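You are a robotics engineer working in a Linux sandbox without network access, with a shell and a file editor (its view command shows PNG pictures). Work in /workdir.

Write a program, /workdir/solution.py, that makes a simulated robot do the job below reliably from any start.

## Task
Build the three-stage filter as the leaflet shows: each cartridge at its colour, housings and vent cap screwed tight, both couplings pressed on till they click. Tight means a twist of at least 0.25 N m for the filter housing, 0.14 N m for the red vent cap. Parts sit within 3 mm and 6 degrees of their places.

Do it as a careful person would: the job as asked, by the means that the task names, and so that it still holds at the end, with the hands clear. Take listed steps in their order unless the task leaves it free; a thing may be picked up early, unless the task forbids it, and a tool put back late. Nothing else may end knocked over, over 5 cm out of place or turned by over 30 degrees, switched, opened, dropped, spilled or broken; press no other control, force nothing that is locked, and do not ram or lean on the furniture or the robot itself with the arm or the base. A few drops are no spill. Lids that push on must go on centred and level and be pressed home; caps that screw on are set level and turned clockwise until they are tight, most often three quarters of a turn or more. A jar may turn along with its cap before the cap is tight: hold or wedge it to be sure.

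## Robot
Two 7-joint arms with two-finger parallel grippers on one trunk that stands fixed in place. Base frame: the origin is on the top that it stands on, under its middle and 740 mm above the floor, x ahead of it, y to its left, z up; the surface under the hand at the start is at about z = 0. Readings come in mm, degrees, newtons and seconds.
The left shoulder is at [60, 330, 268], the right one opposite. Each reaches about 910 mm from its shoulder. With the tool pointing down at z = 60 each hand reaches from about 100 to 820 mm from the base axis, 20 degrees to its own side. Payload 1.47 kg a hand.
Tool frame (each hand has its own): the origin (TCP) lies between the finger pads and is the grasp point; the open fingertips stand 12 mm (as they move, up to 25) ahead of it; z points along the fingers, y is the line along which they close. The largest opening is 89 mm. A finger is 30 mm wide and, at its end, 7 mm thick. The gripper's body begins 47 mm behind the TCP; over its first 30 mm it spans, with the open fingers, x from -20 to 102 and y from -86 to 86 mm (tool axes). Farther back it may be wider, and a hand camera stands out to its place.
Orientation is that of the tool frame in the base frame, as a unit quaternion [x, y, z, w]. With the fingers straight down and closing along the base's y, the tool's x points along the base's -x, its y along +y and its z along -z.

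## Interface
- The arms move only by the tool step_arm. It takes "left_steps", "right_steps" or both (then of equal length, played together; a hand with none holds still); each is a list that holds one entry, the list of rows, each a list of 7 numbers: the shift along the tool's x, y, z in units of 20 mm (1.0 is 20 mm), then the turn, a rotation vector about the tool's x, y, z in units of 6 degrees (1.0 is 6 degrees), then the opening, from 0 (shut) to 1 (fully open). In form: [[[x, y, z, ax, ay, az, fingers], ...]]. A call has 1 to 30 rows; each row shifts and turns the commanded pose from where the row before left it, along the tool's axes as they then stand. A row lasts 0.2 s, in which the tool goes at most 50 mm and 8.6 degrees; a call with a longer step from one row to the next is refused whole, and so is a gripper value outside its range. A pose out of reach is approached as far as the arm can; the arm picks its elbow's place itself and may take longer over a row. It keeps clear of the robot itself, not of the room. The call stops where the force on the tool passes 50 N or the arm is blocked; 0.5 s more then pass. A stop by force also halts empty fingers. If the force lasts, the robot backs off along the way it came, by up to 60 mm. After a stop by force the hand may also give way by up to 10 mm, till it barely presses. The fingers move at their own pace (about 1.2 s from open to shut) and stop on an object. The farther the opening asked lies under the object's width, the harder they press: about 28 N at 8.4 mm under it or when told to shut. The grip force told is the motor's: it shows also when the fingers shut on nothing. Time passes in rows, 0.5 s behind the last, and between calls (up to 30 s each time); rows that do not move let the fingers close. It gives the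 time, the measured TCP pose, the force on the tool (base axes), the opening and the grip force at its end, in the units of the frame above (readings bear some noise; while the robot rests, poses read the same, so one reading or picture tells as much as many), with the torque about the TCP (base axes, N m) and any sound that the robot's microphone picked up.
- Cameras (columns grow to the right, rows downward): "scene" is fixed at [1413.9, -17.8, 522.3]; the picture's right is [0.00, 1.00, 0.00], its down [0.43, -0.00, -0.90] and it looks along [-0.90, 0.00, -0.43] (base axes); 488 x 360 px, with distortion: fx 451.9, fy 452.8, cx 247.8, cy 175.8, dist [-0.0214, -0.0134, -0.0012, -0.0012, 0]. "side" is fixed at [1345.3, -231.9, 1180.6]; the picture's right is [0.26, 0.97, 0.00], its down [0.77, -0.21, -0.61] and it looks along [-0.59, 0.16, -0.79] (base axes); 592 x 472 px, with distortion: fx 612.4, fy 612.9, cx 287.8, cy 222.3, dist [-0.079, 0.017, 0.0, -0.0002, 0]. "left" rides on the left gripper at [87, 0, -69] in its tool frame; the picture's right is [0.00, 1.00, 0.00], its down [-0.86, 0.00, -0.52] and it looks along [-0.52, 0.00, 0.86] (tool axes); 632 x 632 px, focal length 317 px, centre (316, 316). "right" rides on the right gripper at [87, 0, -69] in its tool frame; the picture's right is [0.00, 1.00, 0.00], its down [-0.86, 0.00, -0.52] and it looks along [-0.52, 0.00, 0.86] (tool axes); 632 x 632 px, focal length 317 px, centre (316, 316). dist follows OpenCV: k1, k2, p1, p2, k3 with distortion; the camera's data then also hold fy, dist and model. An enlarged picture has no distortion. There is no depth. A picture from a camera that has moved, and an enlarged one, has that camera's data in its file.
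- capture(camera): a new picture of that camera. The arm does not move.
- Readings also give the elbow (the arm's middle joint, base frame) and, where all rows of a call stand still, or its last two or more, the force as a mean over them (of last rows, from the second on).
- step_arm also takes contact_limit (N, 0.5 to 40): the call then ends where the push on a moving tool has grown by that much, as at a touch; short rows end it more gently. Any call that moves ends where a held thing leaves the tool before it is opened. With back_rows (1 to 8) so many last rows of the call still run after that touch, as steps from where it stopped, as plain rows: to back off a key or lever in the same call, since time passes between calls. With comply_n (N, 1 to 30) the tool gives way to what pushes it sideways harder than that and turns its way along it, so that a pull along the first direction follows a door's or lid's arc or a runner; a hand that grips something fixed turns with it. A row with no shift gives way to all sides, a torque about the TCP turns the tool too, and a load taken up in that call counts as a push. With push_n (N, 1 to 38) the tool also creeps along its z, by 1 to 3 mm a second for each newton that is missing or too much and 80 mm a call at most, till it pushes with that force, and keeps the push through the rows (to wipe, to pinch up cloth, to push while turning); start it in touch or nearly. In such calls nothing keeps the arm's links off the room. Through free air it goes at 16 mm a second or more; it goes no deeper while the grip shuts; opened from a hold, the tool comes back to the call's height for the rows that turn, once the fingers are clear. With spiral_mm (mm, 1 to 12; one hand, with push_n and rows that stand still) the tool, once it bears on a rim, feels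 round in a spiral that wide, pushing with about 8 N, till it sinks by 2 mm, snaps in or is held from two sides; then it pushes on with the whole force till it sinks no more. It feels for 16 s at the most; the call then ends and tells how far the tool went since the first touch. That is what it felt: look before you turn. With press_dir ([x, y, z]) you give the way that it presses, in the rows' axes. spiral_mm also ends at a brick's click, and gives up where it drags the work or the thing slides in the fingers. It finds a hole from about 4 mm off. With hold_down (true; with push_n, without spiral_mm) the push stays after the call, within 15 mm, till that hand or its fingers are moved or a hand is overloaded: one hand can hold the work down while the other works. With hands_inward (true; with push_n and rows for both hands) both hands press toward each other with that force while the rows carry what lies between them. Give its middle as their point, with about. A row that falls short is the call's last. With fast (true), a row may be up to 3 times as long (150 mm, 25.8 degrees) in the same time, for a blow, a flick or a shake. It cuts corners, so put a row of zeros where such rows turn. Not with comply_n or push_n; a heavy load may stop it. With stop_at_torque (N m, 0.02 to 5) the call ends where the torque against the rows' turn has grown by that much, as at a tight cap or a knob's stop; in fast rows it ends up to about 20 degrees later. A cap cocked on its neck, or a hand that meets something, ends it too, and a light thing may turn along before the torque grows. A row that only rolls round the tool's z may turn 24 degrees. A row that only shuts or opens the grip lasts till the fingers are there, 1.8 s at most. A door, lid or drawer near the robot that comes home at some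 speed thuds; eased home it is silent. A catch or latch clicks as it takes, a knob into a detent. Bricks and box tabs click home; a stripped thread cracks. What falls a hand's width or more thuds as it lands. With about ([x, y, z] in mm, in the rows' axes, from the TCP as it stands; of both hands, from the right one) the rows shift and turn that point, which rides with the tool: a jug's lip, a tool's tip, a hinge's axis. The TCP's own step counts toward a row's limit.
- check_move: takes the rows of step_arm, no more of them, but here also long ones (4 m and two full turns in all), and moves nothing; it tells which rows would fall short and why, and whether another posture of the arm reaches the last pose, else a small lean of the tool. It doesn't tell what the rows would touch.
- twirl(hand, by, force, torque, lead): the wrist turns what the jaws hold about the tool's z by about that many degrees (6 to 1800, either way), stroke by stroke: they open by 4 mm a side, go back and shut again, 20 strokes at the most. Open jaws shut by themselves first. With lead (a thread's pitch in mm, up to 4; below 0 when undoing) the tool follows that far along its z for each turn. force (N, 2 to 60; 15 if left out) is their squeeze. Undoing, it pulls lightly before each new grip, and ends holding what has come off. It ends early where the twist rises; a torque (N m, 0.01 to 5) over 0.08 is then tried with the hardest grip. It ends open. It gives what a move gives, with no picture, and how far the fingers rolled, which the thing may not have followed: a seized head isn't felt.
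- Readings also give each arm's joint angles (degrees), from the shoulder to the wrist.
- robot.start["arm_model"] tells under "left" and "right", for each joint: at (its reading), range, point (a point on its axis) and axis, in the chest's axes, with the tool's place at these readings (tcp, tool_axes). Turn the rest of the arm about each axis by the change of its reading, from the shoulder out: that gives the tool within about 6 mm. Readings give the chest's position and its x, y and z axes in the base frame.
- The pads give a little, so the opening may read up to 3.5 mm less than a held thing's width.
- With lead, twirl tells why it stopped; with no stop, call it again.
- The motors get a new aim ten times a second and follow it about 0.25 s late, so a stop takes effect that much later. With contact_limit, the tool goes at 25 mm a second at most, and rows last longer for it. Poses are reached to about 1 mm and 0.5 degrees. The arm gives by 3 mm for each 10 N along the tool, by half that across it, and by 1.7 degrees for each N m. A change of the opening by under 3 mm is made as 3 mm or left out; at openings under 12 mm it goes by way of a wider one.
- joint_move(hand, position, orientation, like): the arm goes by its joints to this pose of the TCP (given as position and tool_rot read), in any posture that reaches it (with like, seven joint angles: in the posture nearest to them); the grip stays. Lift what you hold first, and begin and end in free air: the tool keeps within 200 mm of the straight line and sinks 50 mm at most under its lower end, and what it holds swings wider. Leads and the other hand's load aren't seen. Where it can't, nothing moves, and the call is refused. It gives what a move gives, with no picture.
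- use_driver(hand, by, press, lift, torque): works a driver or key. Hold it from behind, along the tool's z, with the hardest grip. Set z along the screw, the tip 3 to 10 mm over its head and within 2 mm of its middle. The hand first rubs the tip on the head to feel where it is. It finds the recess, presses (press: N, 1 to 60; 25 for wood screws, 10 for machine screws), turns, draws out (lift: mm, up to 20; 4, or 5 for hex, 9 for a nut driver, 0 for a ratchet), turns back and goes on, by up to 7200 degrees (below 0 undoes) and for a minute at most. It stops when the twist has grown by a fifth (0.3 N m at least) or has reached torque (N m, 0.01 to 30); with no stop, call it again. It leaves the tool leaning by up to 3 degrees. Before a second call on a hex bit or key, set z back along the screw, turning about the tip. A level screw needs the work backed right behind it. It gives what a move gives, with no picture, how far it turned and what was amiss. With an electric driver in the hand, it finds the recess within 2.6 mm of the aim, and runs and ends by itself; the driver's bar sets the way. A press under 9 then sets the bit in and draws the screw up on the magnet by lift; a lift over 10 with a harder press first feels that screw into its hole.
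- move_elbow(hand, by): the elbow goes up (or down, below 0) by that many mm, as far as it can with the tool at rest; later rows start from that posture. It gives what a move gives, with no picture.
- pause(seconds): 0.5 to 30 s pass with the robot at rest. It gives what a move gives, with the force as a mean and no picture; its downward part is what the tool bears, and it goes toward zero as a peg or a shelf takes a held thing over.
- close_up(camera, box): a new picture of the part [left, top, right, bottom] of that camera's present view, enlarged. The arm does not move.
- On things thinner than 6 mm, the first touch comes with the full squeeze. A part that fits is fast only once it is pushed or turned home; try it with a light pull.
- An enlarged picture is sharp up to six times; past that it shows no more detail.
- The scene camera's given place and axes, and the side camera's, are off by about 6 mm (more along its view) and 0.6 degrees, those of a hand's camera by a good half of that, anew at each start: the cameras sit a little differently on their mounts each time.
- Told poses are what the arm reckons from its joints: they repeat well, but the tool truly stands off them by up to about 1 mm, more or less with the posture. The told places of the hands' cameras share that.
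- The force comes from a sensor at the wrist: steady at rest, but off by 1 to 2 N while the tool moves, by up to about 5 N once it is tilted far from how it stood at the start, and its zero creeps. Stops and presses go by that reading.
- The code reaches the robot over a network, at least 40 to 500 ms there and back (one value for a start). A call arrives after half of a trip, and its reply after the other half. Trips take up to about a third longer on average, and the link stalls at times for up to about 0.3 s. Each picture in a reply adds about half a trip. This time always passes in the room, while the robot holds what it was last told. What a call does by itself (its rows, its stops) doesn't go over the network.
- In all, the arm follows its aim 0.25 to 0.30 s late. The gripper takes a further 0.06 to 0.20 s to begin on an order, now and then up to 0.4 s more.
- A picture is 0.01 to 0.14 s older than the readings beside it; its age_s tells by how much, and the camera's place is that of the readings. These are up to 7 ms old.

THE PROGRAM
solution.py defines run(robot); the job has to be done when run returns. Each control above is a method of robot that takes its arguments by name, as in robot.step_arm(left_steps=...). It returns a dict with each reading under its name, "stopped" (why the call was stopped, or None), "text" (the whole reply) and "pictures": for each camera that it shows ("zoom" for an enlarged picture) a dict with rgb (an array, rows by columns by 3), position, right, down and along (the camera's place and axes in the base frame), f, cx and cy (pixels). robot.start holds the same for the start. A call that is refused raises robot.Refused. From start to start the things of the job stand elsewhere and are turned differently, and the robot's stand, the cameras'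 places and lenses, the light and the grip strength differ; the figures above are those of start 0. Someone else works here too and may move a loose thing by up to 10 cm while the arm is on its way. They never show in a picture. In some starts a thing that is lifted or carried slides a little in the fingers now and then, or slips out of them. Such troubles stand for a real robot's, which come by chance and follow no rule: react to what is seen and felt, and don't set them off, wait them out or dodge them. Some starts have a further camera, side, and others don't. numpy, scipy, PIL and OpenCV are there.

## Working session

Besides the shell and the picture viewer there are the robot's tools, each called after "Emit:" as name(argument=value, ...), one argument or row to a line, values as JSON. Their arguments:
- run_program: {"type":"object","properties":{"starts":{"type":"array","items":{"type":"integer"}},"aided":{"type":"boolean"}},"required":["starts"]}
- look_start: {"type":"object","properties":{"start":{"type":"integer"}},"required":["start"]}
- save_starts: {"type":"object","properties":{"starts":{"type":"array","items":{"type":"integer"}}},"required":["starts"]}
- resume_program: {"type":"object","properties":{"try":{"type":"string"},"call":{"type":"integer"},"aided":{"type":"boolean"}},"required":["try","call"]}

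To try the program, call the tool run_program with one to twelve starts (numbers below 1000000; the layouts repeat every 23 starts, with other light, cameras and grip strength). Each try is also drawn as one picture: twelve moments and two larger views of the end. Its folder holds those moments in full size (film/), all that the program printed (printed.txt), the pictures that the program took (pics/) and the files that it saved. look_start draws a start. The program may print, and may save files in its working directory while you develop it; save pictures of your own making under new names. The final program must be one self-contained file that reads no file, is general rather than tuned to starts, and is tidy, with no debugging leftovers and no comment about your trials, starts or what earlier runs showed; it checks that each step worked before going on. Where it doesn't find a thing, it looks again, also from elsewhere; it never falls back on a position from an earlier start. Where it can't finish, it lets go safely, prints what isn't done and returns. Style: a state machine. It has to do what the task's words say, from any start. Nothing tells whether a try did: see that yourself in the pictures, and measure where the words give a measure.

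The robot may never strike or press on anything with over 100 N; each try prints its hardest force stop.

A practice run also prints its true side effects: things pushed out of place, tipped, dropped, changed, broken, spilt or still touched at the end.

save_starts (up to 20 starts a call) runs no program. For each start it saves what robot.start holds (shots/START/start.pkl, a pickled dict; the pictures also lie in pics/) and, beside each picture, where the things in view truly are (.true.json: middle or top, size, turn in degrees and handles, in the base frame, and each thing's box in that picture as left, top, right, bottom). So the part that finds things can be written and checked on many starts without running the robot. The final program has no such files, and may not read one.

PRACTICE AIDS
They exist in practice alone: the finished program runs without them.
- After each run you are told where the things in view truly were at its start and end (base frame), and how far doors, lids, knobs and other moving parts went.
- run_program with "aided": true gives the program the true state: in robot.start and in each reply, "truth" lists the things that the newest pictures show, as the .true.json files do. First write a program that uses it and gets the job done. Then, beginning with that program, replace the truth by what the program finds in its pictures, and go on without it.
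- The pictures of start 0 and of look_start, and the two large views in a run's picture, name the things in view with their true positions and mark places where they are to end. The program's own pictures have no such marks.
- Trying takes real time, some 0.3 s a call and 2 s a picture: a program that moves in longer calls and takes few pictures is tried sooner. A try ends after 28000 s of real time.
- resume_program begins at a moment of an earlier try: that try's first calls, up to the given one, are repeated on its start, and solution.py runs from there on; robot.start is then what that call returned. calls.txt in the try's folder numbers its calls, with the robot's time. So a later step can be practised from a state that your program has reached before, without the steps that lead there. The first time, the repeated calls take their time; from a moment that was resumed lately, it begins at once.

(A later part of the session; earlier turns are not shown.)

View /workdir/tmp/m1.png

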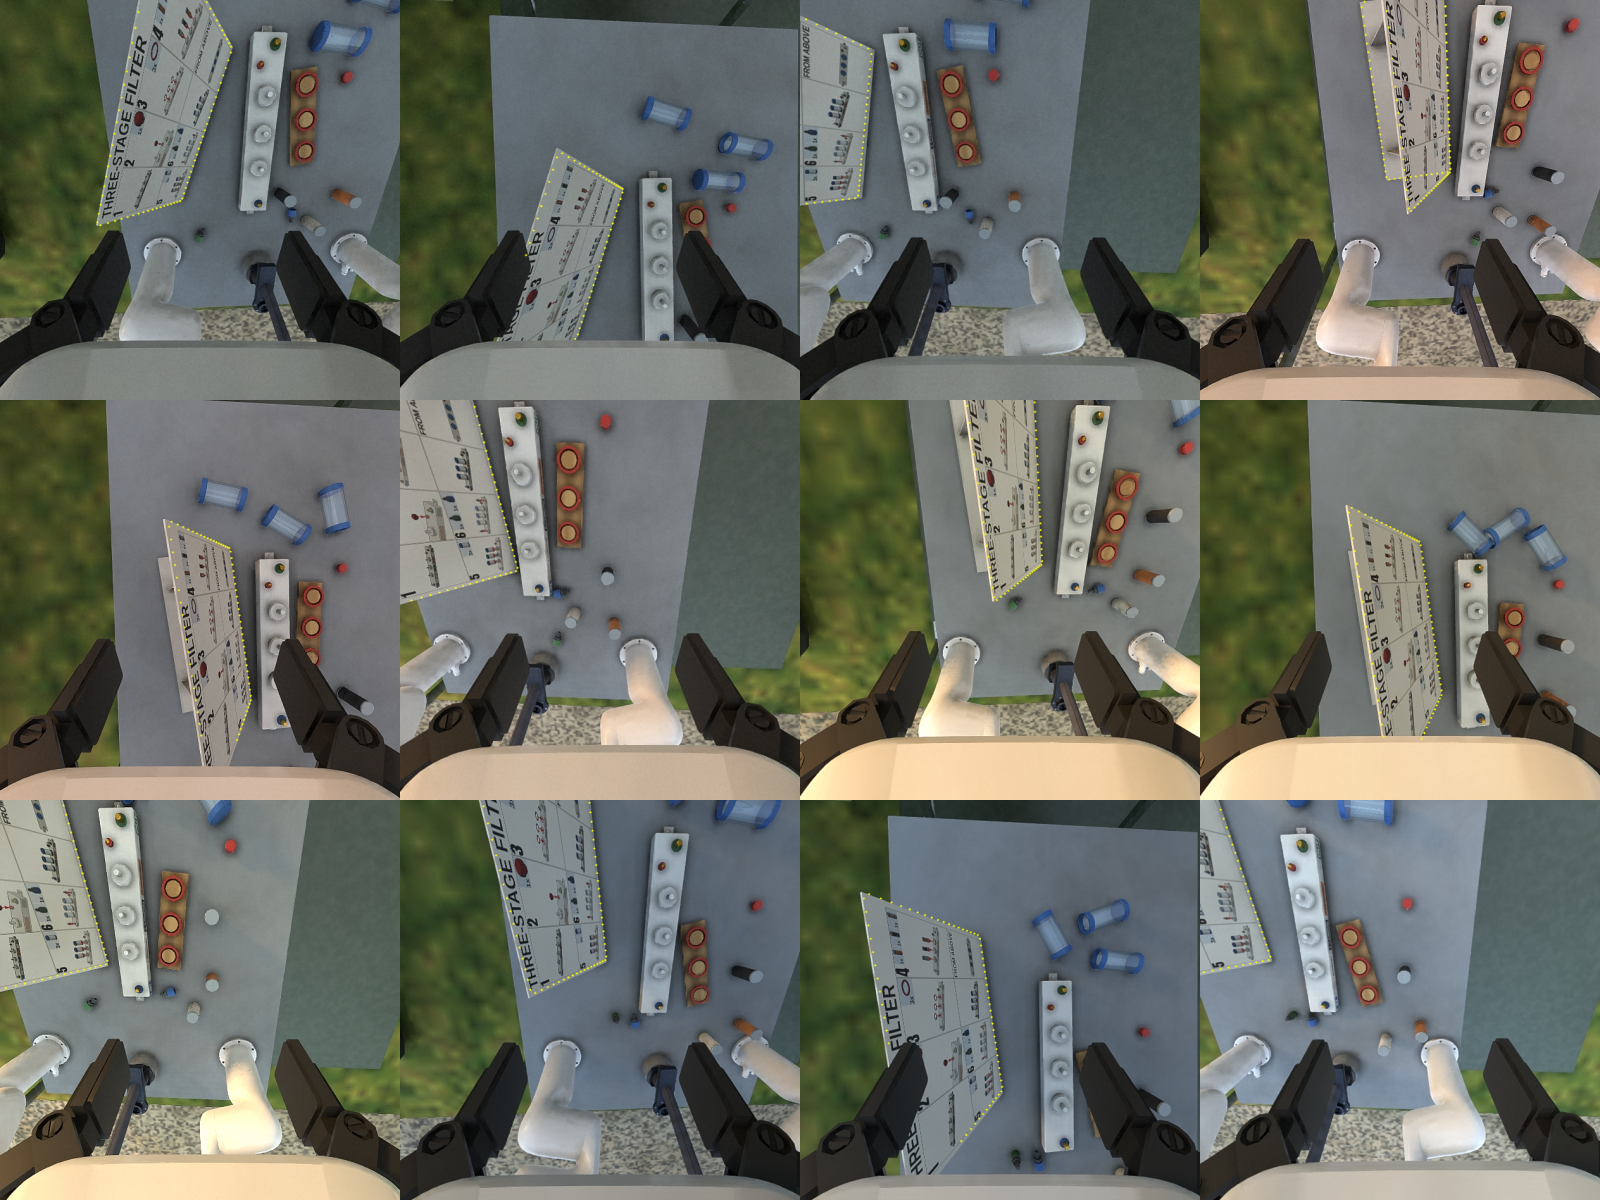

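```bash
cd /workdir; wc -l src/*.py tmp/*.py | tail -40; cat src/a_geometry.py src/b_robot.py
```

```text
  149 src/a_geometry.py
  164 src/b_robot.py
  152 src/c_arm.py
  244 src/d_vision.py
   91 src/e_things.py
   73 tmp/ba.py
   31 tmp/ba2.py
   26 tmp/cols.py
   15 tmp/data.py
   21 tmp/dev.py
   11 tmp/hx.py
   56 tmp/kin.py
   24 tmp/kin_test.py
   76 tmp/lib0.py
   13 tmp/mont.py
   29 tmp/ringx.py
    7 tmp/t1.py
   12 tmp/t2.py
   26 tmp/t_mast.py
   23 tmp/t_survey.py
   19 tmp/tri.py
   14 tmp/truth.py
   18 tmp/wire.py
 1294 total
"""Builds the three-stage filter.

The program is a state machine (class Job, at the end). It rests on a model of the
table top that is found and kept up to date with the hand cameras, and on a planner
that chooses hand, grasp and path within that model. Units are mm, degrees and N.
"""
import itertools
from collections import namedtuple

import cv2
import numpy as np
from scipy.ndimage import gaussian_filter1d
from scipy.optimize import least_squares
from scipy.spatial.transform import Rotation


class Setback(Exception):
    """A step didn't work; the job looks again and repeats it."""


# ---------------------------------------------------------------- geometry

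UP = np.array([0.0, 0.0, 1.0])


def length(v):
    return np.linalg.norm(v, axis=-1)


def unit(v):
    return v / np.maximum(length(v), 1e-9)[..., None]


def angle(a, b):
    return np.degrees(np.arccos(np.clip((unit(a) * unit(b)).sum(-1), -1, 1)))


def heading(degrees):
    """The level unit vector with that bearing."""
    a = np.radians(degrees)
    return np.stack([np.cos(a), np.sin(a), 0 * a], -1)


def bearing(v):
    return np.degrees(np.arctan2(v[..., 1], v[..., 0]))


def level(v):
    return v * [1, 1, 0]


def turn(axis, degrees=1.0):
    """The rotation by that many degrees times the length of the axis."""
    return Rotation.from_rotvec(np.radians(degrees) * np.asarray(axis, float)).as_matrix()


def turn_onto(a, b):
    """The shortest rotation that takes direction a to direction b."""
    return turn(unit(np.cross(a, b)), angle(a, b))


def turn_vector(matrix):
    return np.degrees(Rotation.from_matrix(matrix).as_rotvec())


def frame(z, y=None):
    """Axes, as columns, with this z and with y as near to the given one as can be."""
    z = unit(np.asarray(z, float))
    if y is None:
        y = [0, 1, 0] if abs(z[2]) > 0.7 else np.cross(UP, z)
    x = unit(np.cross(y, z))
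    return np.stack([x, np.cross(z, x), z], -1)


def grid(*ranges):
    """All combinations of the values, one to a row."""
    return np.stack(np.meshgrid(*ranges, indexing="ij"), -1).reshape(-1, len(ranges))


class Pose(namedtuple("Pose", "at axes")):
    """A position with axes (the columns of a matrix)."""

    def place(self, points):
        return self.at + np.asarray(points) @ self.axes.T

    def local(self, points):
        return (points - self.at) @ self.axes

    def then(self, inner):
        return Pose(self.place(inner.at), self.axes @ inner.axes)

    def inverse(self):
        return Pose(-self.at @ self.axes, self.axes.T)

    def shifted(self, by):
        return Pose(self.at + by, self.axes)

    def backed(self, distance):
        return self.shifted(-distance * self.axes[:, 2])

    def turned(self, matrix, about):
        return Pose(about + matrix @ (self.at - about), matrix @ self.axes)

    def toward(self, goal, share):
        swing = turn_vector(goal.axes @ self.axes.T)
        return Pose(self.at + share * (goal.at - self.at), turn(swing, share) @ self.axes)


class Solid:
    """A box or a cylinder (along its z), swollen by a skin."""

    def __init__(self, pose, half, is_round=False, skin=0.0):
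        self.pose, self.half, self.is_round, self.skin = pose, np.asarray(half), is_round, skin

    def distance(self, points):
        local = np.abs(self.pose.local(points))
        if self.is_round:
            local = np.stack([np.hypot(local[..., 0], local[..., 1]), local[..., 2]], -1)
        out = local - self.half
        return length(np.maximum(out, 0)) + np.minimum(out.max(-1), 0) - self.skin


def box(pose, low, high):
    low, high = np.array(low, float), np.array(high, float)
    return Solid(Pose(pose.place((low + high) / 2), pose.axes), (high - low) / 2)


def cylinder(start, end, radius, skin=0.0):
    start, end = np.array(start, float), np.array(end, float)
    pose = Pose((start + end) / 2, frame(end - start))
    return Solid(pose, [radius, length(end - start) / 2], True, skin)


def capsule(start, end, radius):
    return cylinder(start, end, 0.0, radius)


def clearance(points, radii, solids, enough=60.0):
    """For each set of balls (points: sets by balls by 3), its least gap to the solids."""
    middle = points.mean(1)
    spread = (length(points - middle[:, None]) + radii).max(1)
    gap = np.full(len(points), enough)
    for solid in solids:
        near = solid.distance(middle) - spread < gap
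        if near.any():
            gap[near] = np.minimum(gap[near], (solid.distance(points[near]) - radii).min(1))
    return gap


# ---------------------------------------------------------------- the robot's build

UPPER_ARM = np.array([52.5, 0.0, 293.0])
FOREARM = np.array([-77.5, 0.0, 342.5])
WRIST_TO_TCP = np.array([-76.0, 0.0, 246.8])
TOOL_FLIP = np.diag([-1.0, -1.0, 1.0])
JOINT_LOW = np.array([-172, -113, -172, 3, -172, -85, -172.0])
JOINT_HIGH = np.array([172, 115, 172, 176, 172, 150, 172.0])
JOINT_WEIGHT = np.array([1.0, 1.0, 0.8, 0.8, 0.6, 0.6, 0.4])
FULL_OPENING = 89.0
TRAVEL_GAP = 25.0

WORLD = Pose(np.zeros(3), np.eye(3))
TABLE = box(WORLD, [-3000, -3000, -500], [3000, 3000, 0])
MAST = [
    cylinder([0, 0, 0], [0, 0, 45], 47),
    cylinder([0, 0, 45], [0, 0, 100], 40),
    box(WORLD, [-80, -27, 85], [75, 27, 107]),
    cylinder([-77, 0, 85], [-77, 0, 124], 33),
    capsule([-3, 0, 100], [-186, 0, 800], 20),
    capsule([-170, 0, 850], [-170, 0, 1100], 100),
]
PEDESTALS = [
    solid
    for y in (-330, 330)
    for solid in (cylinder([60, y, 0], [60, y, 14], 66), capsule([60, y, 0], [60, y, 150], 52),
                  capsule([60, y, 210], [60, y, 270], 95))
]


def about_z(a):
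    c, s, o = np.cos(a), np.sin(a), np.zeros_like(a)
    return np.stack([c, -s, o, s, c, o, o, o, o + 1], -1).reshape(a.shape + (3, 3))


def about_y(a):
    c, s, o = np.cos(a), np.sin(a), np.zeros_like(a)
    return np.stack([c, o, s, o, o + 1, o, -s, o, c], -1).reshape(a.shape + (3, 3))


def fingertip(opening):
    """How far the fingertips stand ahead of the TCP."""
    return np.sqrt(55.0**2 - (opening / 2 - 8.9) ** 2) - 30.0


def hand_balls(opening):
    """The hand as balls in the tool frame, one to a row: x, y, z, radius."""
    y, tip = opening / 2, fingertip(opening)
    across = np.linspace(-15.5, 15.5, 5)
    pivot = np.array([0, y + 11, tip - 45, 9])
    corner = np.array([0, np.interp(opening, [0, 25, 57, 89], [47, 57, 70, 80]),
                       np.interp(opening, [0, 25, 57, 89], [-46, -49, -57, -71]), 10])
    side = np.vstack([
        grid(across, [y, y + 7], tip - np.array([0, 7, 15, 26, 38]), [0]),
        grid([-7.8, 0, 7.8], [y + 16], tip - np.array([7, 14, 23, 33]), [0]),
        np.linspace(pivot, corner, 5),
        np.linspace(corner, [0, 50, -85, 12], 4)[1:],
        np.linspace([0, y + 3, tip - 50, 14], [0, 22, -70, 15], 3),
        grid([-12, 12], [13, 38], [-62], [15]),
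        grid([0], [22], [-85, -108, -130], [35]),
    ])
    middle = np.array([
        [92, 0, -83, 22], [70, 0, -95, 14], [50, 0, -108, 16], [-42, 0, -100, 25],
        [0, 0, -165, 45], [0, 0, -205, 45], [0, 0, -250, 48],
    ])
    return np.vstack([side, side * [1, -1, 1, 1], middle])


class Linkage:
    """Kinematics of one arm. Joint angles come in rows, so that many are handled at once."""

    def __init__(self, side):
        flip = -1 if side == "left" else 1
        self.shoulder = np.array([60.0, -330.0 * flip, 268.0])
        self.sign = np.array([flip, 1, flip, 1, flip, 1, flip])

    def chain(self, joints):
        """The axes after each joint, and the places of elbow, wrist and TCP."""
        angles = np.radians(joints * self.sign)
        axes = [about_z(angles[..., 0])]
        for i in range(1, 7):
            axes.append(axes[-1] @ (about_y if i % 2 else about_z)(angles[..., i]))
        elbow = self.shoulder + axes[2] @ UPPER_ARM
        wrist = elbow + axes[3] @ FOREARM
        return axes, elbow, wrist, wrist + axes[5] @ WRIST_TO_TCP

    def tool(self, joints):
        axes, _, _, tcp = self.chain(joints)
        return Pose(tcp, axes[6] @ TOOL_FLIP)

    def jacobian(self, joints):
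        """The TCP's speed (in units of 300 mm) and turn rate for each joint's rate."""
        axes, elbow, wrist, tcp = self.chain(joints)
        pivots = [self.shoulder] * 3 + [elbow, wrist, wrist, tcp]
        columns = []
        for i, pivot in enumerate(pivots):
            axis = axes[i][..., 1 if i % 2 else 2] * self.sign[i]
            columns.append(np.concatenate([np.cross(axis, tcp - pivot) / 300, axis], -1))
        return np.stack(columns, -1)

    def follow(self, joints, goal):
        """The postures that a short straight move leads to, and which of them arrive."""
        for _ in range(6):
            now = self.tool(joints)
            swing = np.radians(turn_vector(goal.axes @ np.swapaxes(now.axes, -1, -2)))
            error = np.concatenate([(goal.at - now.at) / 300, swing], -1)
            jacobian = self.jacobian(joints)
            back = np.swapaxes(jacobian, -1, -2)
            step = back @ np.linalg.solve(jacobian @ back + 1e-4 * np.eye(6), error[..., None])
            joints = joints + np.clip(np.degrees(step[..., 0]), -20, 20)
        return joints, (length(error) < 0.001) & self.allowed(joints)

    @staticmethod
    def allowed(joints):
        return ((joints > JOINT_LOW) & (joints < JOINT_HIGH)).all(-1)

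    def postures(self, goal):
        """Postures that reach a pose: those for each whole degree of the last joint."""
        a7 = np.radians(np.arange(JOINT_LOW[6], JOINT_HIGH[6]))
        hand = goal.axes @ TOOL_FLIP @ about_z(-a7)
        reach = np.einsum("nji,nj->ni", hand, goal.at - hand @ WRIST_TO_TCP - self.shoulder)
        upper, fore = length(UPPER_ARM), length(FOREARM)
        bend = (length(reach) ** 2 - upper**2 - fore**2) / (2 * upper * fore)
        a4 = (np.arccos(np.clip(bend, -1, 1)) + np.arctan2(UPPER_ARM[0], UPPER_ARM[2])
              - np.arctan2(FOREARM[0], FOREARM[2]))
        arm = about_y(-a4) @ UPPER_ARM + FOREARM
        sine = -reach[:, 1] / arm[:, 0]
        good = (np.abs(bend) < 0.998) & (np.abs(sine) < 1)
        a7, hand, reach, a4, arm, sine = (v[good] for v in (a7, hand, reach, a4, arm, sine))
        found = []
        for a5 in (np.arcsin(sine), np.pi - np.arcsin(sine)):
            a6 = np.arctan2(arm[:, 0] * np.cos(a5), arm[:, 2]) - np.arctan2(reach[:, 0], reach[:, 2])
            m = hand @ about_y(-a6) @ about_z(-a5) @ about_y(-a4)
            for k in (1, -1):
                found.append(np.stack([
                    np.arctan2(k * m[:, 1, 2], k * m[:, 0, 2]), k * np.arccos(np.clip(m[:, 2, 2], -1, 1)),
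                    np.arctan2(k * m[:, 2, 1], -k * m[:, 2, 0]), a4, a5, a6, a7], 1))
        middle = (JOINT_LOW + JOINT_HIGH) / 2
        joints = (np.degrees(np.vstack(found)) * self.sign - middle + 180) % 360 - 180 + middle
        return joints[self.allowed(joints)]

    def strain(self, joints):
        """How awkward postures are: elbow low, arm twisted, joints near their ends."""
        elbow = self.chain(joints)[1]
        room = np.minimum(joints - JOINT_LOW, JOINT_HIGH - joints)
        twist = np.abs(joints[..., 2]) + np.abs(joints[..., 4]) + np.maximum(np.abs(joints[..., 0]) - 90, 0)
        return (570 - elbow[..., 2]) / 200 + twist / 120 + (np.maximum(22 - room, 0) ** 2).sum(-1) / 300

    def link_balls(self, joints):
        """Upper arm, forearm and wrist as balls: their middles for each posture, and their radii."""
        axes, elbow, wrist, _ = self.chain(joints)
        middles = [self.shoulder + axes[2] @ [0, 0, 190.0], elbow]
        middles += [wrist - axes[3] @ [0, 0, back] for back in (300.0, 240.0, 180.0, 120.0, 60.0, 0.0)]
        middles.append(wrist + axes[5] @ [-40.0, 0, 0])
        return np.stack(middles, -2), np.array([70, 95, 70, 55, 52, 58, 70, 70, 55.0])

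    def solids(self, joints):
        """The arm as an obstacle for the other one."""
        axes, elbow, wrist, tcp = self.chain(joints)
        along = axes[6][:, 2]
        return [capsule(self.shoulder, elbow, 90), capsule(elbow, wrist, 90),
                capsule(wrist, tcp - 60 * along, 115)]
```

```bash
cd /workdir; cat src/c_arm.py src/d_vision.py
```

```text
# ---------------------------------------------------------------- moving an arm

class Arm:
    """One arm with its hand: readings, straight moves and paths round obstacles."""

    def __init__(self, robot, side, readings):
        self.robot, self.side, self.readings = robot, side, readings
        self.linkage = Linkage(side)
        self.aim = self.pose
        self.asked = FULL_OPENING
        self.load = np.zeros((0, 4))
        self.random = np.random.default_rng(0)

    @property
    def pose(self):
        axes = Rotation.from_quat(self.readings[self.side + "_tool_rot"]).as_matrix()
        return Pose(np.array(self.readings[self.side + "_position"]), axes)

    @property
    def joints(self):
        return np.array(self.readings[self.side + "_joint angles"])

    @property
    def opening(self):
        return self.readings[self.side + "_opening"]

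    @property
    def force(self):
        return np.array(self.readings[self.side + "_contact_force"])

    def call(self, control, **arguments):
        try:
            reply = getattr(self.robot, control)(**arguments)
        except self.robot.Refused as refusal:
            raise Setback(f"{control} was refused: {refusal}")
        self.readings.update(reply)
        return reply

    def play(self, rows, **options):
        """Plays rows; returns why they were stopped, or None."""
        for first in range(0, len(rows), 30):
            part = [[float(v) for v in row] + [self.asked / FULL_OPENING] for row in rows[first:first + 30]]
            reply = self.call("step_arm", **{self.side + "_steps": [part]}, **options)
            if reply["stopped"] or "out of reach" in reply["text"]:
                self.aim = self.pose
                return reply["stopped"] or "out of reach"
        return None

    def glide(self, goal, pace=20.0, **options):
        """Goes straight to a pose, pace mm to a row; returns why it was stopped, or None."""
        shift, swing = goal.at - self.aim.at, turn_vector(self.aim.axes.T @ goal.axes)
        count = int(max(length(shift) / pace, length(swing) / min(pace, 7.0))) + 1
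        rows = [np.r_[shift @ self.aim.axes @ turn(swing, i / count) / 20, swing / 6] / count
                for i in range(count)]
        self.aim = goal
        return self.play(rows, **options)

    def go(self, goal, pace=20.0, **options):
        stopped = self.glide(goal, pace, **options)
        if stopped:
            raise Setback(f"the {self.side} hand was stopped: {stopped}")

    def jaws(self, opening):
        self.asked = float(np.clip(opening, 0, FULL_OPENING))
        self.play([np.zeros(6)])

    def swing(self, joints):
        goal = self.linkage.tool(joints)
        reply = self.call("joint_move", hand=self.side, position=goal.at.tolist(), like=joints.tolist(),
                          orientation=Rotation.from_matrix(goal.axes).as_quat().tolist())
        self.aim = self.pose if reply["stopped"] else goal
        if reply["stopped"]:
            raise Setback(f"the {self.side} arm was stopped: {reply['stopped']}")

    def gaps(self, joints, balls, solids):
        """For each posture, the least gap that the arm and the hand's balls leave."""
        tool = self.linkage.tool(joints)
        points = tool.at[:, None] + balls[:, :3] @ np.swapaxes(tool.axes, 1, 2)
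        links, radii = self.linkage.link_balls(joints)
        own = length(points[:, :, None] - links[:, None, :3]) - balls[:, 3, None] - radii[:3]
        return np.min([clearance(points, balls[:, 3], solids + PEDESTALS), own.min((1, 2)),
                       clearance(links, radii, solids), clearance(links[:, 4:], radii[4:], PEDESTALS)], 0)

    def travel(self, goal, solids):
        """Goes by the joints to a posture, on a path that keeps away from the solids."""
        balls = np.vstack([hand_balls(self.opening), self.load])
        ends = np.array([self.joints, goal])
        end_gaps = self.gaps(ends, balls, solids)

        def is_free(a, b):
            way = np.linspace(a, b, int(length((b - a) * JOINT_WEIGHT) / 2) + 2)
            from_ends = length((way[:, None] - ends) * JOINT_WEIGHT)
            needed = np.minimum((end_gaps - 2 + 0.3 * from_ends).min(1), TRAVEL_GAP)
            return all((self.gaps(way[i::4], balls, solids) > needed[i::4]).all()
                       for i in range(min(4, len(way))))

        path = self.find_path(ends[0], goal, is_free)
        for a, b in zip(path, path[1:]):
            count = int(np.abs((b - a) * JOINT_WEIGHT).max() / 40) + 1
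            for joints in np.linspace(a, b, count + 1)[1:]:
                self.swing(joints)

    def find_path(self, start, goal, is_free):
        """Grows paths from both ends through random postures until two of them meet."""
        if is_free(start, goal):
            return [start, goal]
        trees, found = ([[start]], [[goal]]), []
        for attempt in range(600):
            if found and attempt > 60 or len(found) > 4:
                break
            ours, theirs = trees[attempt % 2], trees[1 - attempt % 2]
            spot = start + (goal - start) * self.random.random()
            raised = self.linkage.tool(spot).shifted(UP * self.random.uniform(0, 250))
            spot = self.linkage.follow(spot, raised)[0] + self.random.normal(0, 4 + attempt / 8, 7)
            spot = np.clip(spot, JOINT_LOW + 3, JOINT_HIGH - 3)
            branch = min(ours, key=lambda path: length((path[-1] - spot) * JOINT_WEIGHT))
            if not is_free(branch[-1], spot):
                continue
            ours.append(branch + [spot])
            for other in (theirs[0], min(theirs, key=lambda path: length((path[-1] - spot) * JOINT_WEIGHT))):
                if is_free(spot, other[-1]):
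                    path = ours[-1] + other[::-1]
                    found.append(path[::-1] if attempt % 2 else path)
                    break
        if not found:
            raise Setback(f"the {self.side} arm finds no free path")
        path = min(found, key=lambda path: length(np.diff(path, axis=0) * JOINT_WEIGHT).sum())
        for i in range(len(path) - 2, 0, -1):
            if is_free(path[i - 1], path[i + 1]):
                del path[i]
        return path

    def posture_for(self, poses, balls, solids, gap=3.0, near=None):
        """The easiest posture at the first pose from which straight moves lead through the
        others, with its cost; None if there is none."""
        starts = self.linkage.postures(poses[0])
        cost = self.linkage.strain(starts)
        if near is not None:
            cost = cost + length((starts - near) * JOINT_WEIGHT) / 150
        order = np.argsort(cost)
        order = np.r_[order[:24:4], order[24::12]][:20]
        starts, cost = starts[order], cost[order]
        joints = starts
        for pose in poses:
            if not len(joints):
                return None
            joints, good = self.linkage.follow(joints, pose)
            good &= self.gaps(joints, balls, solids) > gap
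            starts, cost, joints = starts[good], cost[good], joints[good]
        return (starts[0], cost[0]) if len(starts) else None


# ---------------------------------------------------------------- seeing

LENS = np.array([87.0, 0.0, -69.0])


def hand_solids(tool, opening):
    """The parts of a hand that hide things from its camera."""
    y, tip = opening / 2, fingertip(opening)
    solids = [box(tool, [-30, -70, -150], [30, 70, -44])]
    for low, high in (([-17, y + 1, tip - 40], [17, y + 9, tip + 1]),
                      ([-10, y + 6, tip - 50], [10, y + 22, tip - 5]),
                      ([-17, y, -90], [17, 92, tip - 38])):
        solids.append(box(tool, low, high))
        solids.append(box(tool, [low[0], -high[1], low[2]], [high[0], -low[1], high[2]]))
    return solids


def ray_lengths(origin, rays, solids):
    """How many times its own length each ray runs until it meets a solid's bounding box."""
    nearest = np.full(rays.shape[:-1], np.inf)
    for solid in solids:
        half = (solid.half[[0, 0, 1]] if solid.is_round else solid.half) + solid.skin
        start, along = solid.pose.local(origin), rays @ solid.pose.axes + 1e-9
        one, other = (-half - start) / along, (half - start) / along
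        enter, leave = np.minimum(one, other).max(-1), np.maximum(one, other).min(-1)
        nearest = np.where((enter < leave) & (enter > 0), np.minimum(nearest, enter), nearest)
    return nearest


class View:
    """A picture from a hand's camera. The mount is that camera's error, shared by its views."""

    def __init__(self, picture, mount, screens):
        axes = np.array([picture["right"], picture["down"], picture["along"]], float).T
        self.told = Pose(np.array(picture["position"], float), Rotation.from_matrix(axes).as_matrix())
        self.mount, self.focal = mount, picture["f"]
        self.centre = np.array([picture["cx"], picture["cy"]]) - 0.5
        self.size = np.array(picture["rgb"].shape[1::-1])
        self.depths = np.full(self.size[::-1] // 4 + 1, np.inf)
        self.hide_behind(screens)
        logs = np.log(cv2.GaussianBlur(picture["rgb"].astype(np.float32), (0, 0), 0.8) + 8)
        red, green, blue = np.moveaxis(logs, -1, 0)
        self.tones = np.stack([red - green, blue - green, (red + green + blue) / 3])
        plain = (np.hypot(*self.tones[:2]) < 0.2) & (green > 4.2)
        if plain.mean() > 0.03:
            self.tones -= np.median(self.tones[:, plain], axis=1)[:, None, None]
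        self.maps = {}

    def camera(self, change=0.0):
        error = self.mount + change
        return self.told.then(Pose(error[:3], turn(error[3:])))

    def hide_behind(self, solids):
        rows, columns = np.indices(self.depths.shape) * 4 + 1.5
        rays = np.stack([columns - self.centre[0], rows - self.centre[1], 0 * rows + self.focal], -1)
        camera = self.camera()
        lengths = ray_lengths(camera.at, rays / self.focal @ camera.axes.T, solids)
        self.depths = np.minimum(self.depths, lengths)

    def project(self, points, camera=None):
        """Pixels and depths of points."""
        local = (camera or self.camera()).local(points)
        depth = np.maximum(local[..., 2], 1.0)
        return local[..., :2] * (self.focal / depth)[..., None] + self.centre, depth

    def sees(self, pixels, depth):
        inside = ((pixels > 2) & (pixels < self.size - 3)).all(-1) & (depth > 1)
        return inside & (depth < self.read(self.depths, pixels / 4 - 0.4))

    @staticmethod
    def read(image, pixels):
        index = np.clip(pixels + 0.5, 0, np.array(image.shape[::-1]) - 1).astype(int)
        return image[index[..., 1], index[..., 0]]

    def map(self, colour):
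        """How much each pixel has of a colour: about 0 on the table, 1 on that colour."""
        if colour not in self.maps:
            self.maps[colour] = np.float32(COLOURS[colour](*self.tones))
        return self.maps[colour]


def share(values):
    return np.clip(values, 0, 1)


def spread_out(values):
    return cv2.dilate(np.float32(values), np.ones((7, 7)))


COLOURS = {
    "red": lambda r, b, tone: share((r + b) / 0.6),
    "blue": lambda r, b, tone: share((b - r) / 0.7),
    "green": lambda r, b, tone: share(np.minimum(-r, -b) / 0.22),
    "brass": lambda r, b, tone: share((-b - np.abs(r)) / 0.5),
    "orange": lambda r, b, tone: share(np.minimum(r, -b) / 0.4),
    "wood": lambda r, b, tone: share(np.minimum(r / 0.2, -b / 0.3)),
    "cream": lambda r, b, tone: share((r - b) / 0.2) * share((1.0 - r + b) / 0.3) * share((tone + 0.6) / 0.3),
    "light": lambda r, b, tone: np.clip(tone, -0.5, 0.8) / 0.35,
    "dark": lambda r, b, tone: np.clip(-tone, -0.2, 1.5) / 0.6,
    "inlet": lambda r, b, tone: spread_out(share((b - r) / 0.7)) * spread_out(share((-b - np.abs(r)) / 0.5)),
}


class Band:
    """A coloured stretch of a round body. At a closed end, the end face has that colour too."""

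    def __init__(self, colour, low, high, radius, closed=(True, True), offset=(0, 0), faces=None):
        self.colour, self.ends, self.radius = colour, (low, high), radius
        self.closed, self.offset, self.faces = closed, np.array([*offset, 0.0]), faces

    def outline(self, eye, count):
        """Points of the outline as seen from eyes, the way along it at each, and the way out."""
        eye = eye - self.offset
        middle = np.arctan2(eye[:, 1], eye[:, 0])[:, None]
        limb = np.arccos(np.minimum(self.radius / length(eye[:, :2]), 1))[:, None]
        steps = (np.arange(count) + 0.5) / count
        pieces = []
        for z, sign, closed in zip(self.ends, (-1, 1), self.closed):
            behind = (closed & (sign * (eye[:, 2] - z) > 0))[:, None]
            span = np.where(behind, 2 * np.pi - 2 * limb, 2 * limb)
            out = heading(np.degrees(middle + np.where(behind, limb, -limb) + span * steps))
            along = np.cross(UP, out) * (self.radius * span / count)[..., None]
            pieces.append((self.radius * out + z * UP, along, np.where(behind[..., None], out, sign * UP)))
        height = self.ends[1] - self.ends[0]
        steps = steps[::2] + 0.5 / count if height < self.radius else steps
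        for sign in (-1, 1):
            out = heading(np.degrees(middle + sign * limb + 0 * steps))
            points = self.radius * out + (self.ends[0] + height * steps)[:, None] * UP
            pieces.append((points, 0 * out + UP * height / len(steps) * (limb > 0)[..., None], out))
        points, along, out = (np.concatenate(piece, 1) for piece in zip(*pieces))
        if self.faces:
            along = along * (self.faces * (eye[:, 2] - self.ends[0]) > 0)[:, None, None]
        return points + self.offset, along, out


class Face:
    """A coloured flat polygon that shows from one side."""

    def __init__(self, colour, corners, side):
        self.colour, self.corners, self.side = colour, np.array(corners, float), np.array(side, float)

    def outline(self, eye, count):
        edges = np.roll(self.corners, -1, 0) - self.corners
        counts = np.ceil(1.5 * count * length(edges) / length(edges).max()).astype(int)
        middle = self.corners.mean(0)
        points = np.vstack([corner + edge * ((np.arange(n) + 0.5) / n)[:, None]
                            for corner, edge, n in zip(self.corners, edges, counts)])
        shown = ((eye - middle) @ self.side > 0)[:, None, None]
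        along = np.repeat(edges / counts[:, None], counts, 0) * shown
        return points + 0 * along, along, points - middle + 0 * along


def trace(figure, at, axes, view, count):
    """A figure's outline in a view, for several poses: its points in the thing's frame, their
    pixels, outward normals, pixels to a mm, the length each stands for, and which ones show."""
    camera = view.camera()
    eye = np.einsum("nji,nj->ni", axes, camera.at - at)
    local, along, out = figure.outline(eye, count)
    normal = np.cross(along, unit(local - eye[:, None]))
    extent = length(normal)
    normal = unit(normal) * np.sign((normal * out).sum(-1))[..., None]
    back = np.swapaxes(axes, 1, 2)
    points = at[:, None] + local @ back
    pixels, depth = view.project(points, camera)
    outward = view.project(points + normal @ back, camera)[0] - pixels
    return local, pixels, unit(outward), length(outward), extent, view.sees(pixels, depth) & (extent > 0)


def evidence(figures, at, axes, views, margin, count=4):
    """For several poses, how clearly the pictures show the figures' outlines: 0 to 1."""
    total, weight = np.zeros(len(at)), np.zeros(len(at))
    for view in views:
        found, shown, whole = 0.0, 0.0, 1e-6
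        for figure in figures:
            _, pixels, normals, scale, extent, seen = trace(figure, at, axes, view, count)
            step = normals * np.maximum(margin * scale, 1.5)[..., None]
            image = view.map(figure.colour)
            contrast = np.clip(view.read(image, pixels - step) - view.read(image, pixels + step), -0.3, 1)
            found += (contrast * extent * seen).sum(1)
            shown += (extent * seen).sum(1)
            whole += extent.sum(1)
        total += found / whole
        weight += shown / whole
    return total / (weight + 0.15 * np.sqrt(len(views)))


def find_edges(figure, pose, view, reach):
    """Outline points (thing's frame), with normal, nearest colour edge and pixel noise of each."""
    local, pixels, normals, scale, extent, seen = (
        v[0] for v in trace(figure, pose.at[None], pose.axes[None], view, 16))
    stride = np.maximum(reach * scale / 12, 0.45)
    offsets = np.arange(-16, 17)
    probes = np.float32(pixels[:, None] + (stride[:, None] * offsets)[..., None] * normals[:, None])
    profiles = cv2.remap(view.map(figure.colour), probes[..., 0], probes[..., 1], cv2.INTER_LINEAR,
                         borderMode=cv2.BORDER_REPLICATE)
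    drop = -5.0 * gaussian_filter1d(profiles, 2.0, axis=1, order=1)
    best = (np.minimum(drop, 1.5) * np.exp(-(offsets / 18) ** 2))[:, 3:-3].argmax(1) + 3
    before, peak, after = (drop[np.arange(len(best)), best + k] for k in (-1, 0, 1))
    place = offsets[best] + np.clip(0.5 * (before - after) / (before - 2 * peak + after - 1e-9), -0.5, 0.5)
    good = seen & (peak > 0.2) & (peak >= np.maximum(before, after))
    noise = 2 * stride * np.sqrt(np.maximum(1, 12 * stride / np.maximum(extent * scale, 1e-3)))
    edges = pixels + (place * stride)[:, None] * normals
    return local[good], normals[good], edges[good], noise[good], 2 * stride[good]


def adjust(figures, pose, views, freedom, reaches, mounts=()):
    """Shifts and turns a pose until the figures' outlines lie on the pictures' edges.

    Each row of freedom is a likely error of the pose: a shift and a turn, in base axes.
    The errors of the given camera mounts are corrected along with it."""
    freedom = np.array(freedom, float)
    count, mount_errors = len(freedom), np.array([3, 3, 3, 0.5, 0.5, 0.5])
    values = np.zeros(count + 6 * len(mounts))
    applied = np.zeros((len(mounts), 6))

    def moved(values):
        change = values[:count] @ freedom
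        return Pose(pose.at + change[:3], turn(change[3:]) @ pose.axes)

    def misfits(values):
        now, changes = moved(values), values[count:].reshape(-1, 6) * mount_errors
        errors = []
        for view, (local, normals, edges, noise, tolerance) in zip(views, samples):
            change = sum((c - a for c, a, m in zip(changes, applied, mounts) if m is view.mount), 0.0)
            miss = ((view.project(now.place(local), view.camera(change))[0] - edges) * normals).sum(1)
            errors.append(np.sign(miss) * np.sqrt(np.log1p((miss / tolerance) ** 2)) * tolerance / noise)
        return np.concatenate(errors + [values])

    for reach in reaches:
        samples = [[np.concatenate(v) for v in zip(*(find_edges(f, moved(values), view, reach) for f in figures))]
                   for view in views]
        values = least_squares(misfits, values, max_nfev=10).x
        for mount, done, wanted in zip(mounts, applied, values[count:].reshape(-1, 6) * mount_errors):
            mount += wanted - done
            done[:] = wanted
    return moved(values)


def freedom(shift=0.0, lift=0.0, lean=0.0, spin=0.0):
    """Likely errors of a pose, for adjust."""
    rows = np.diag([shift, shift, lift, lean, lean, spin])
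    return rows[rows.any(1)]
```

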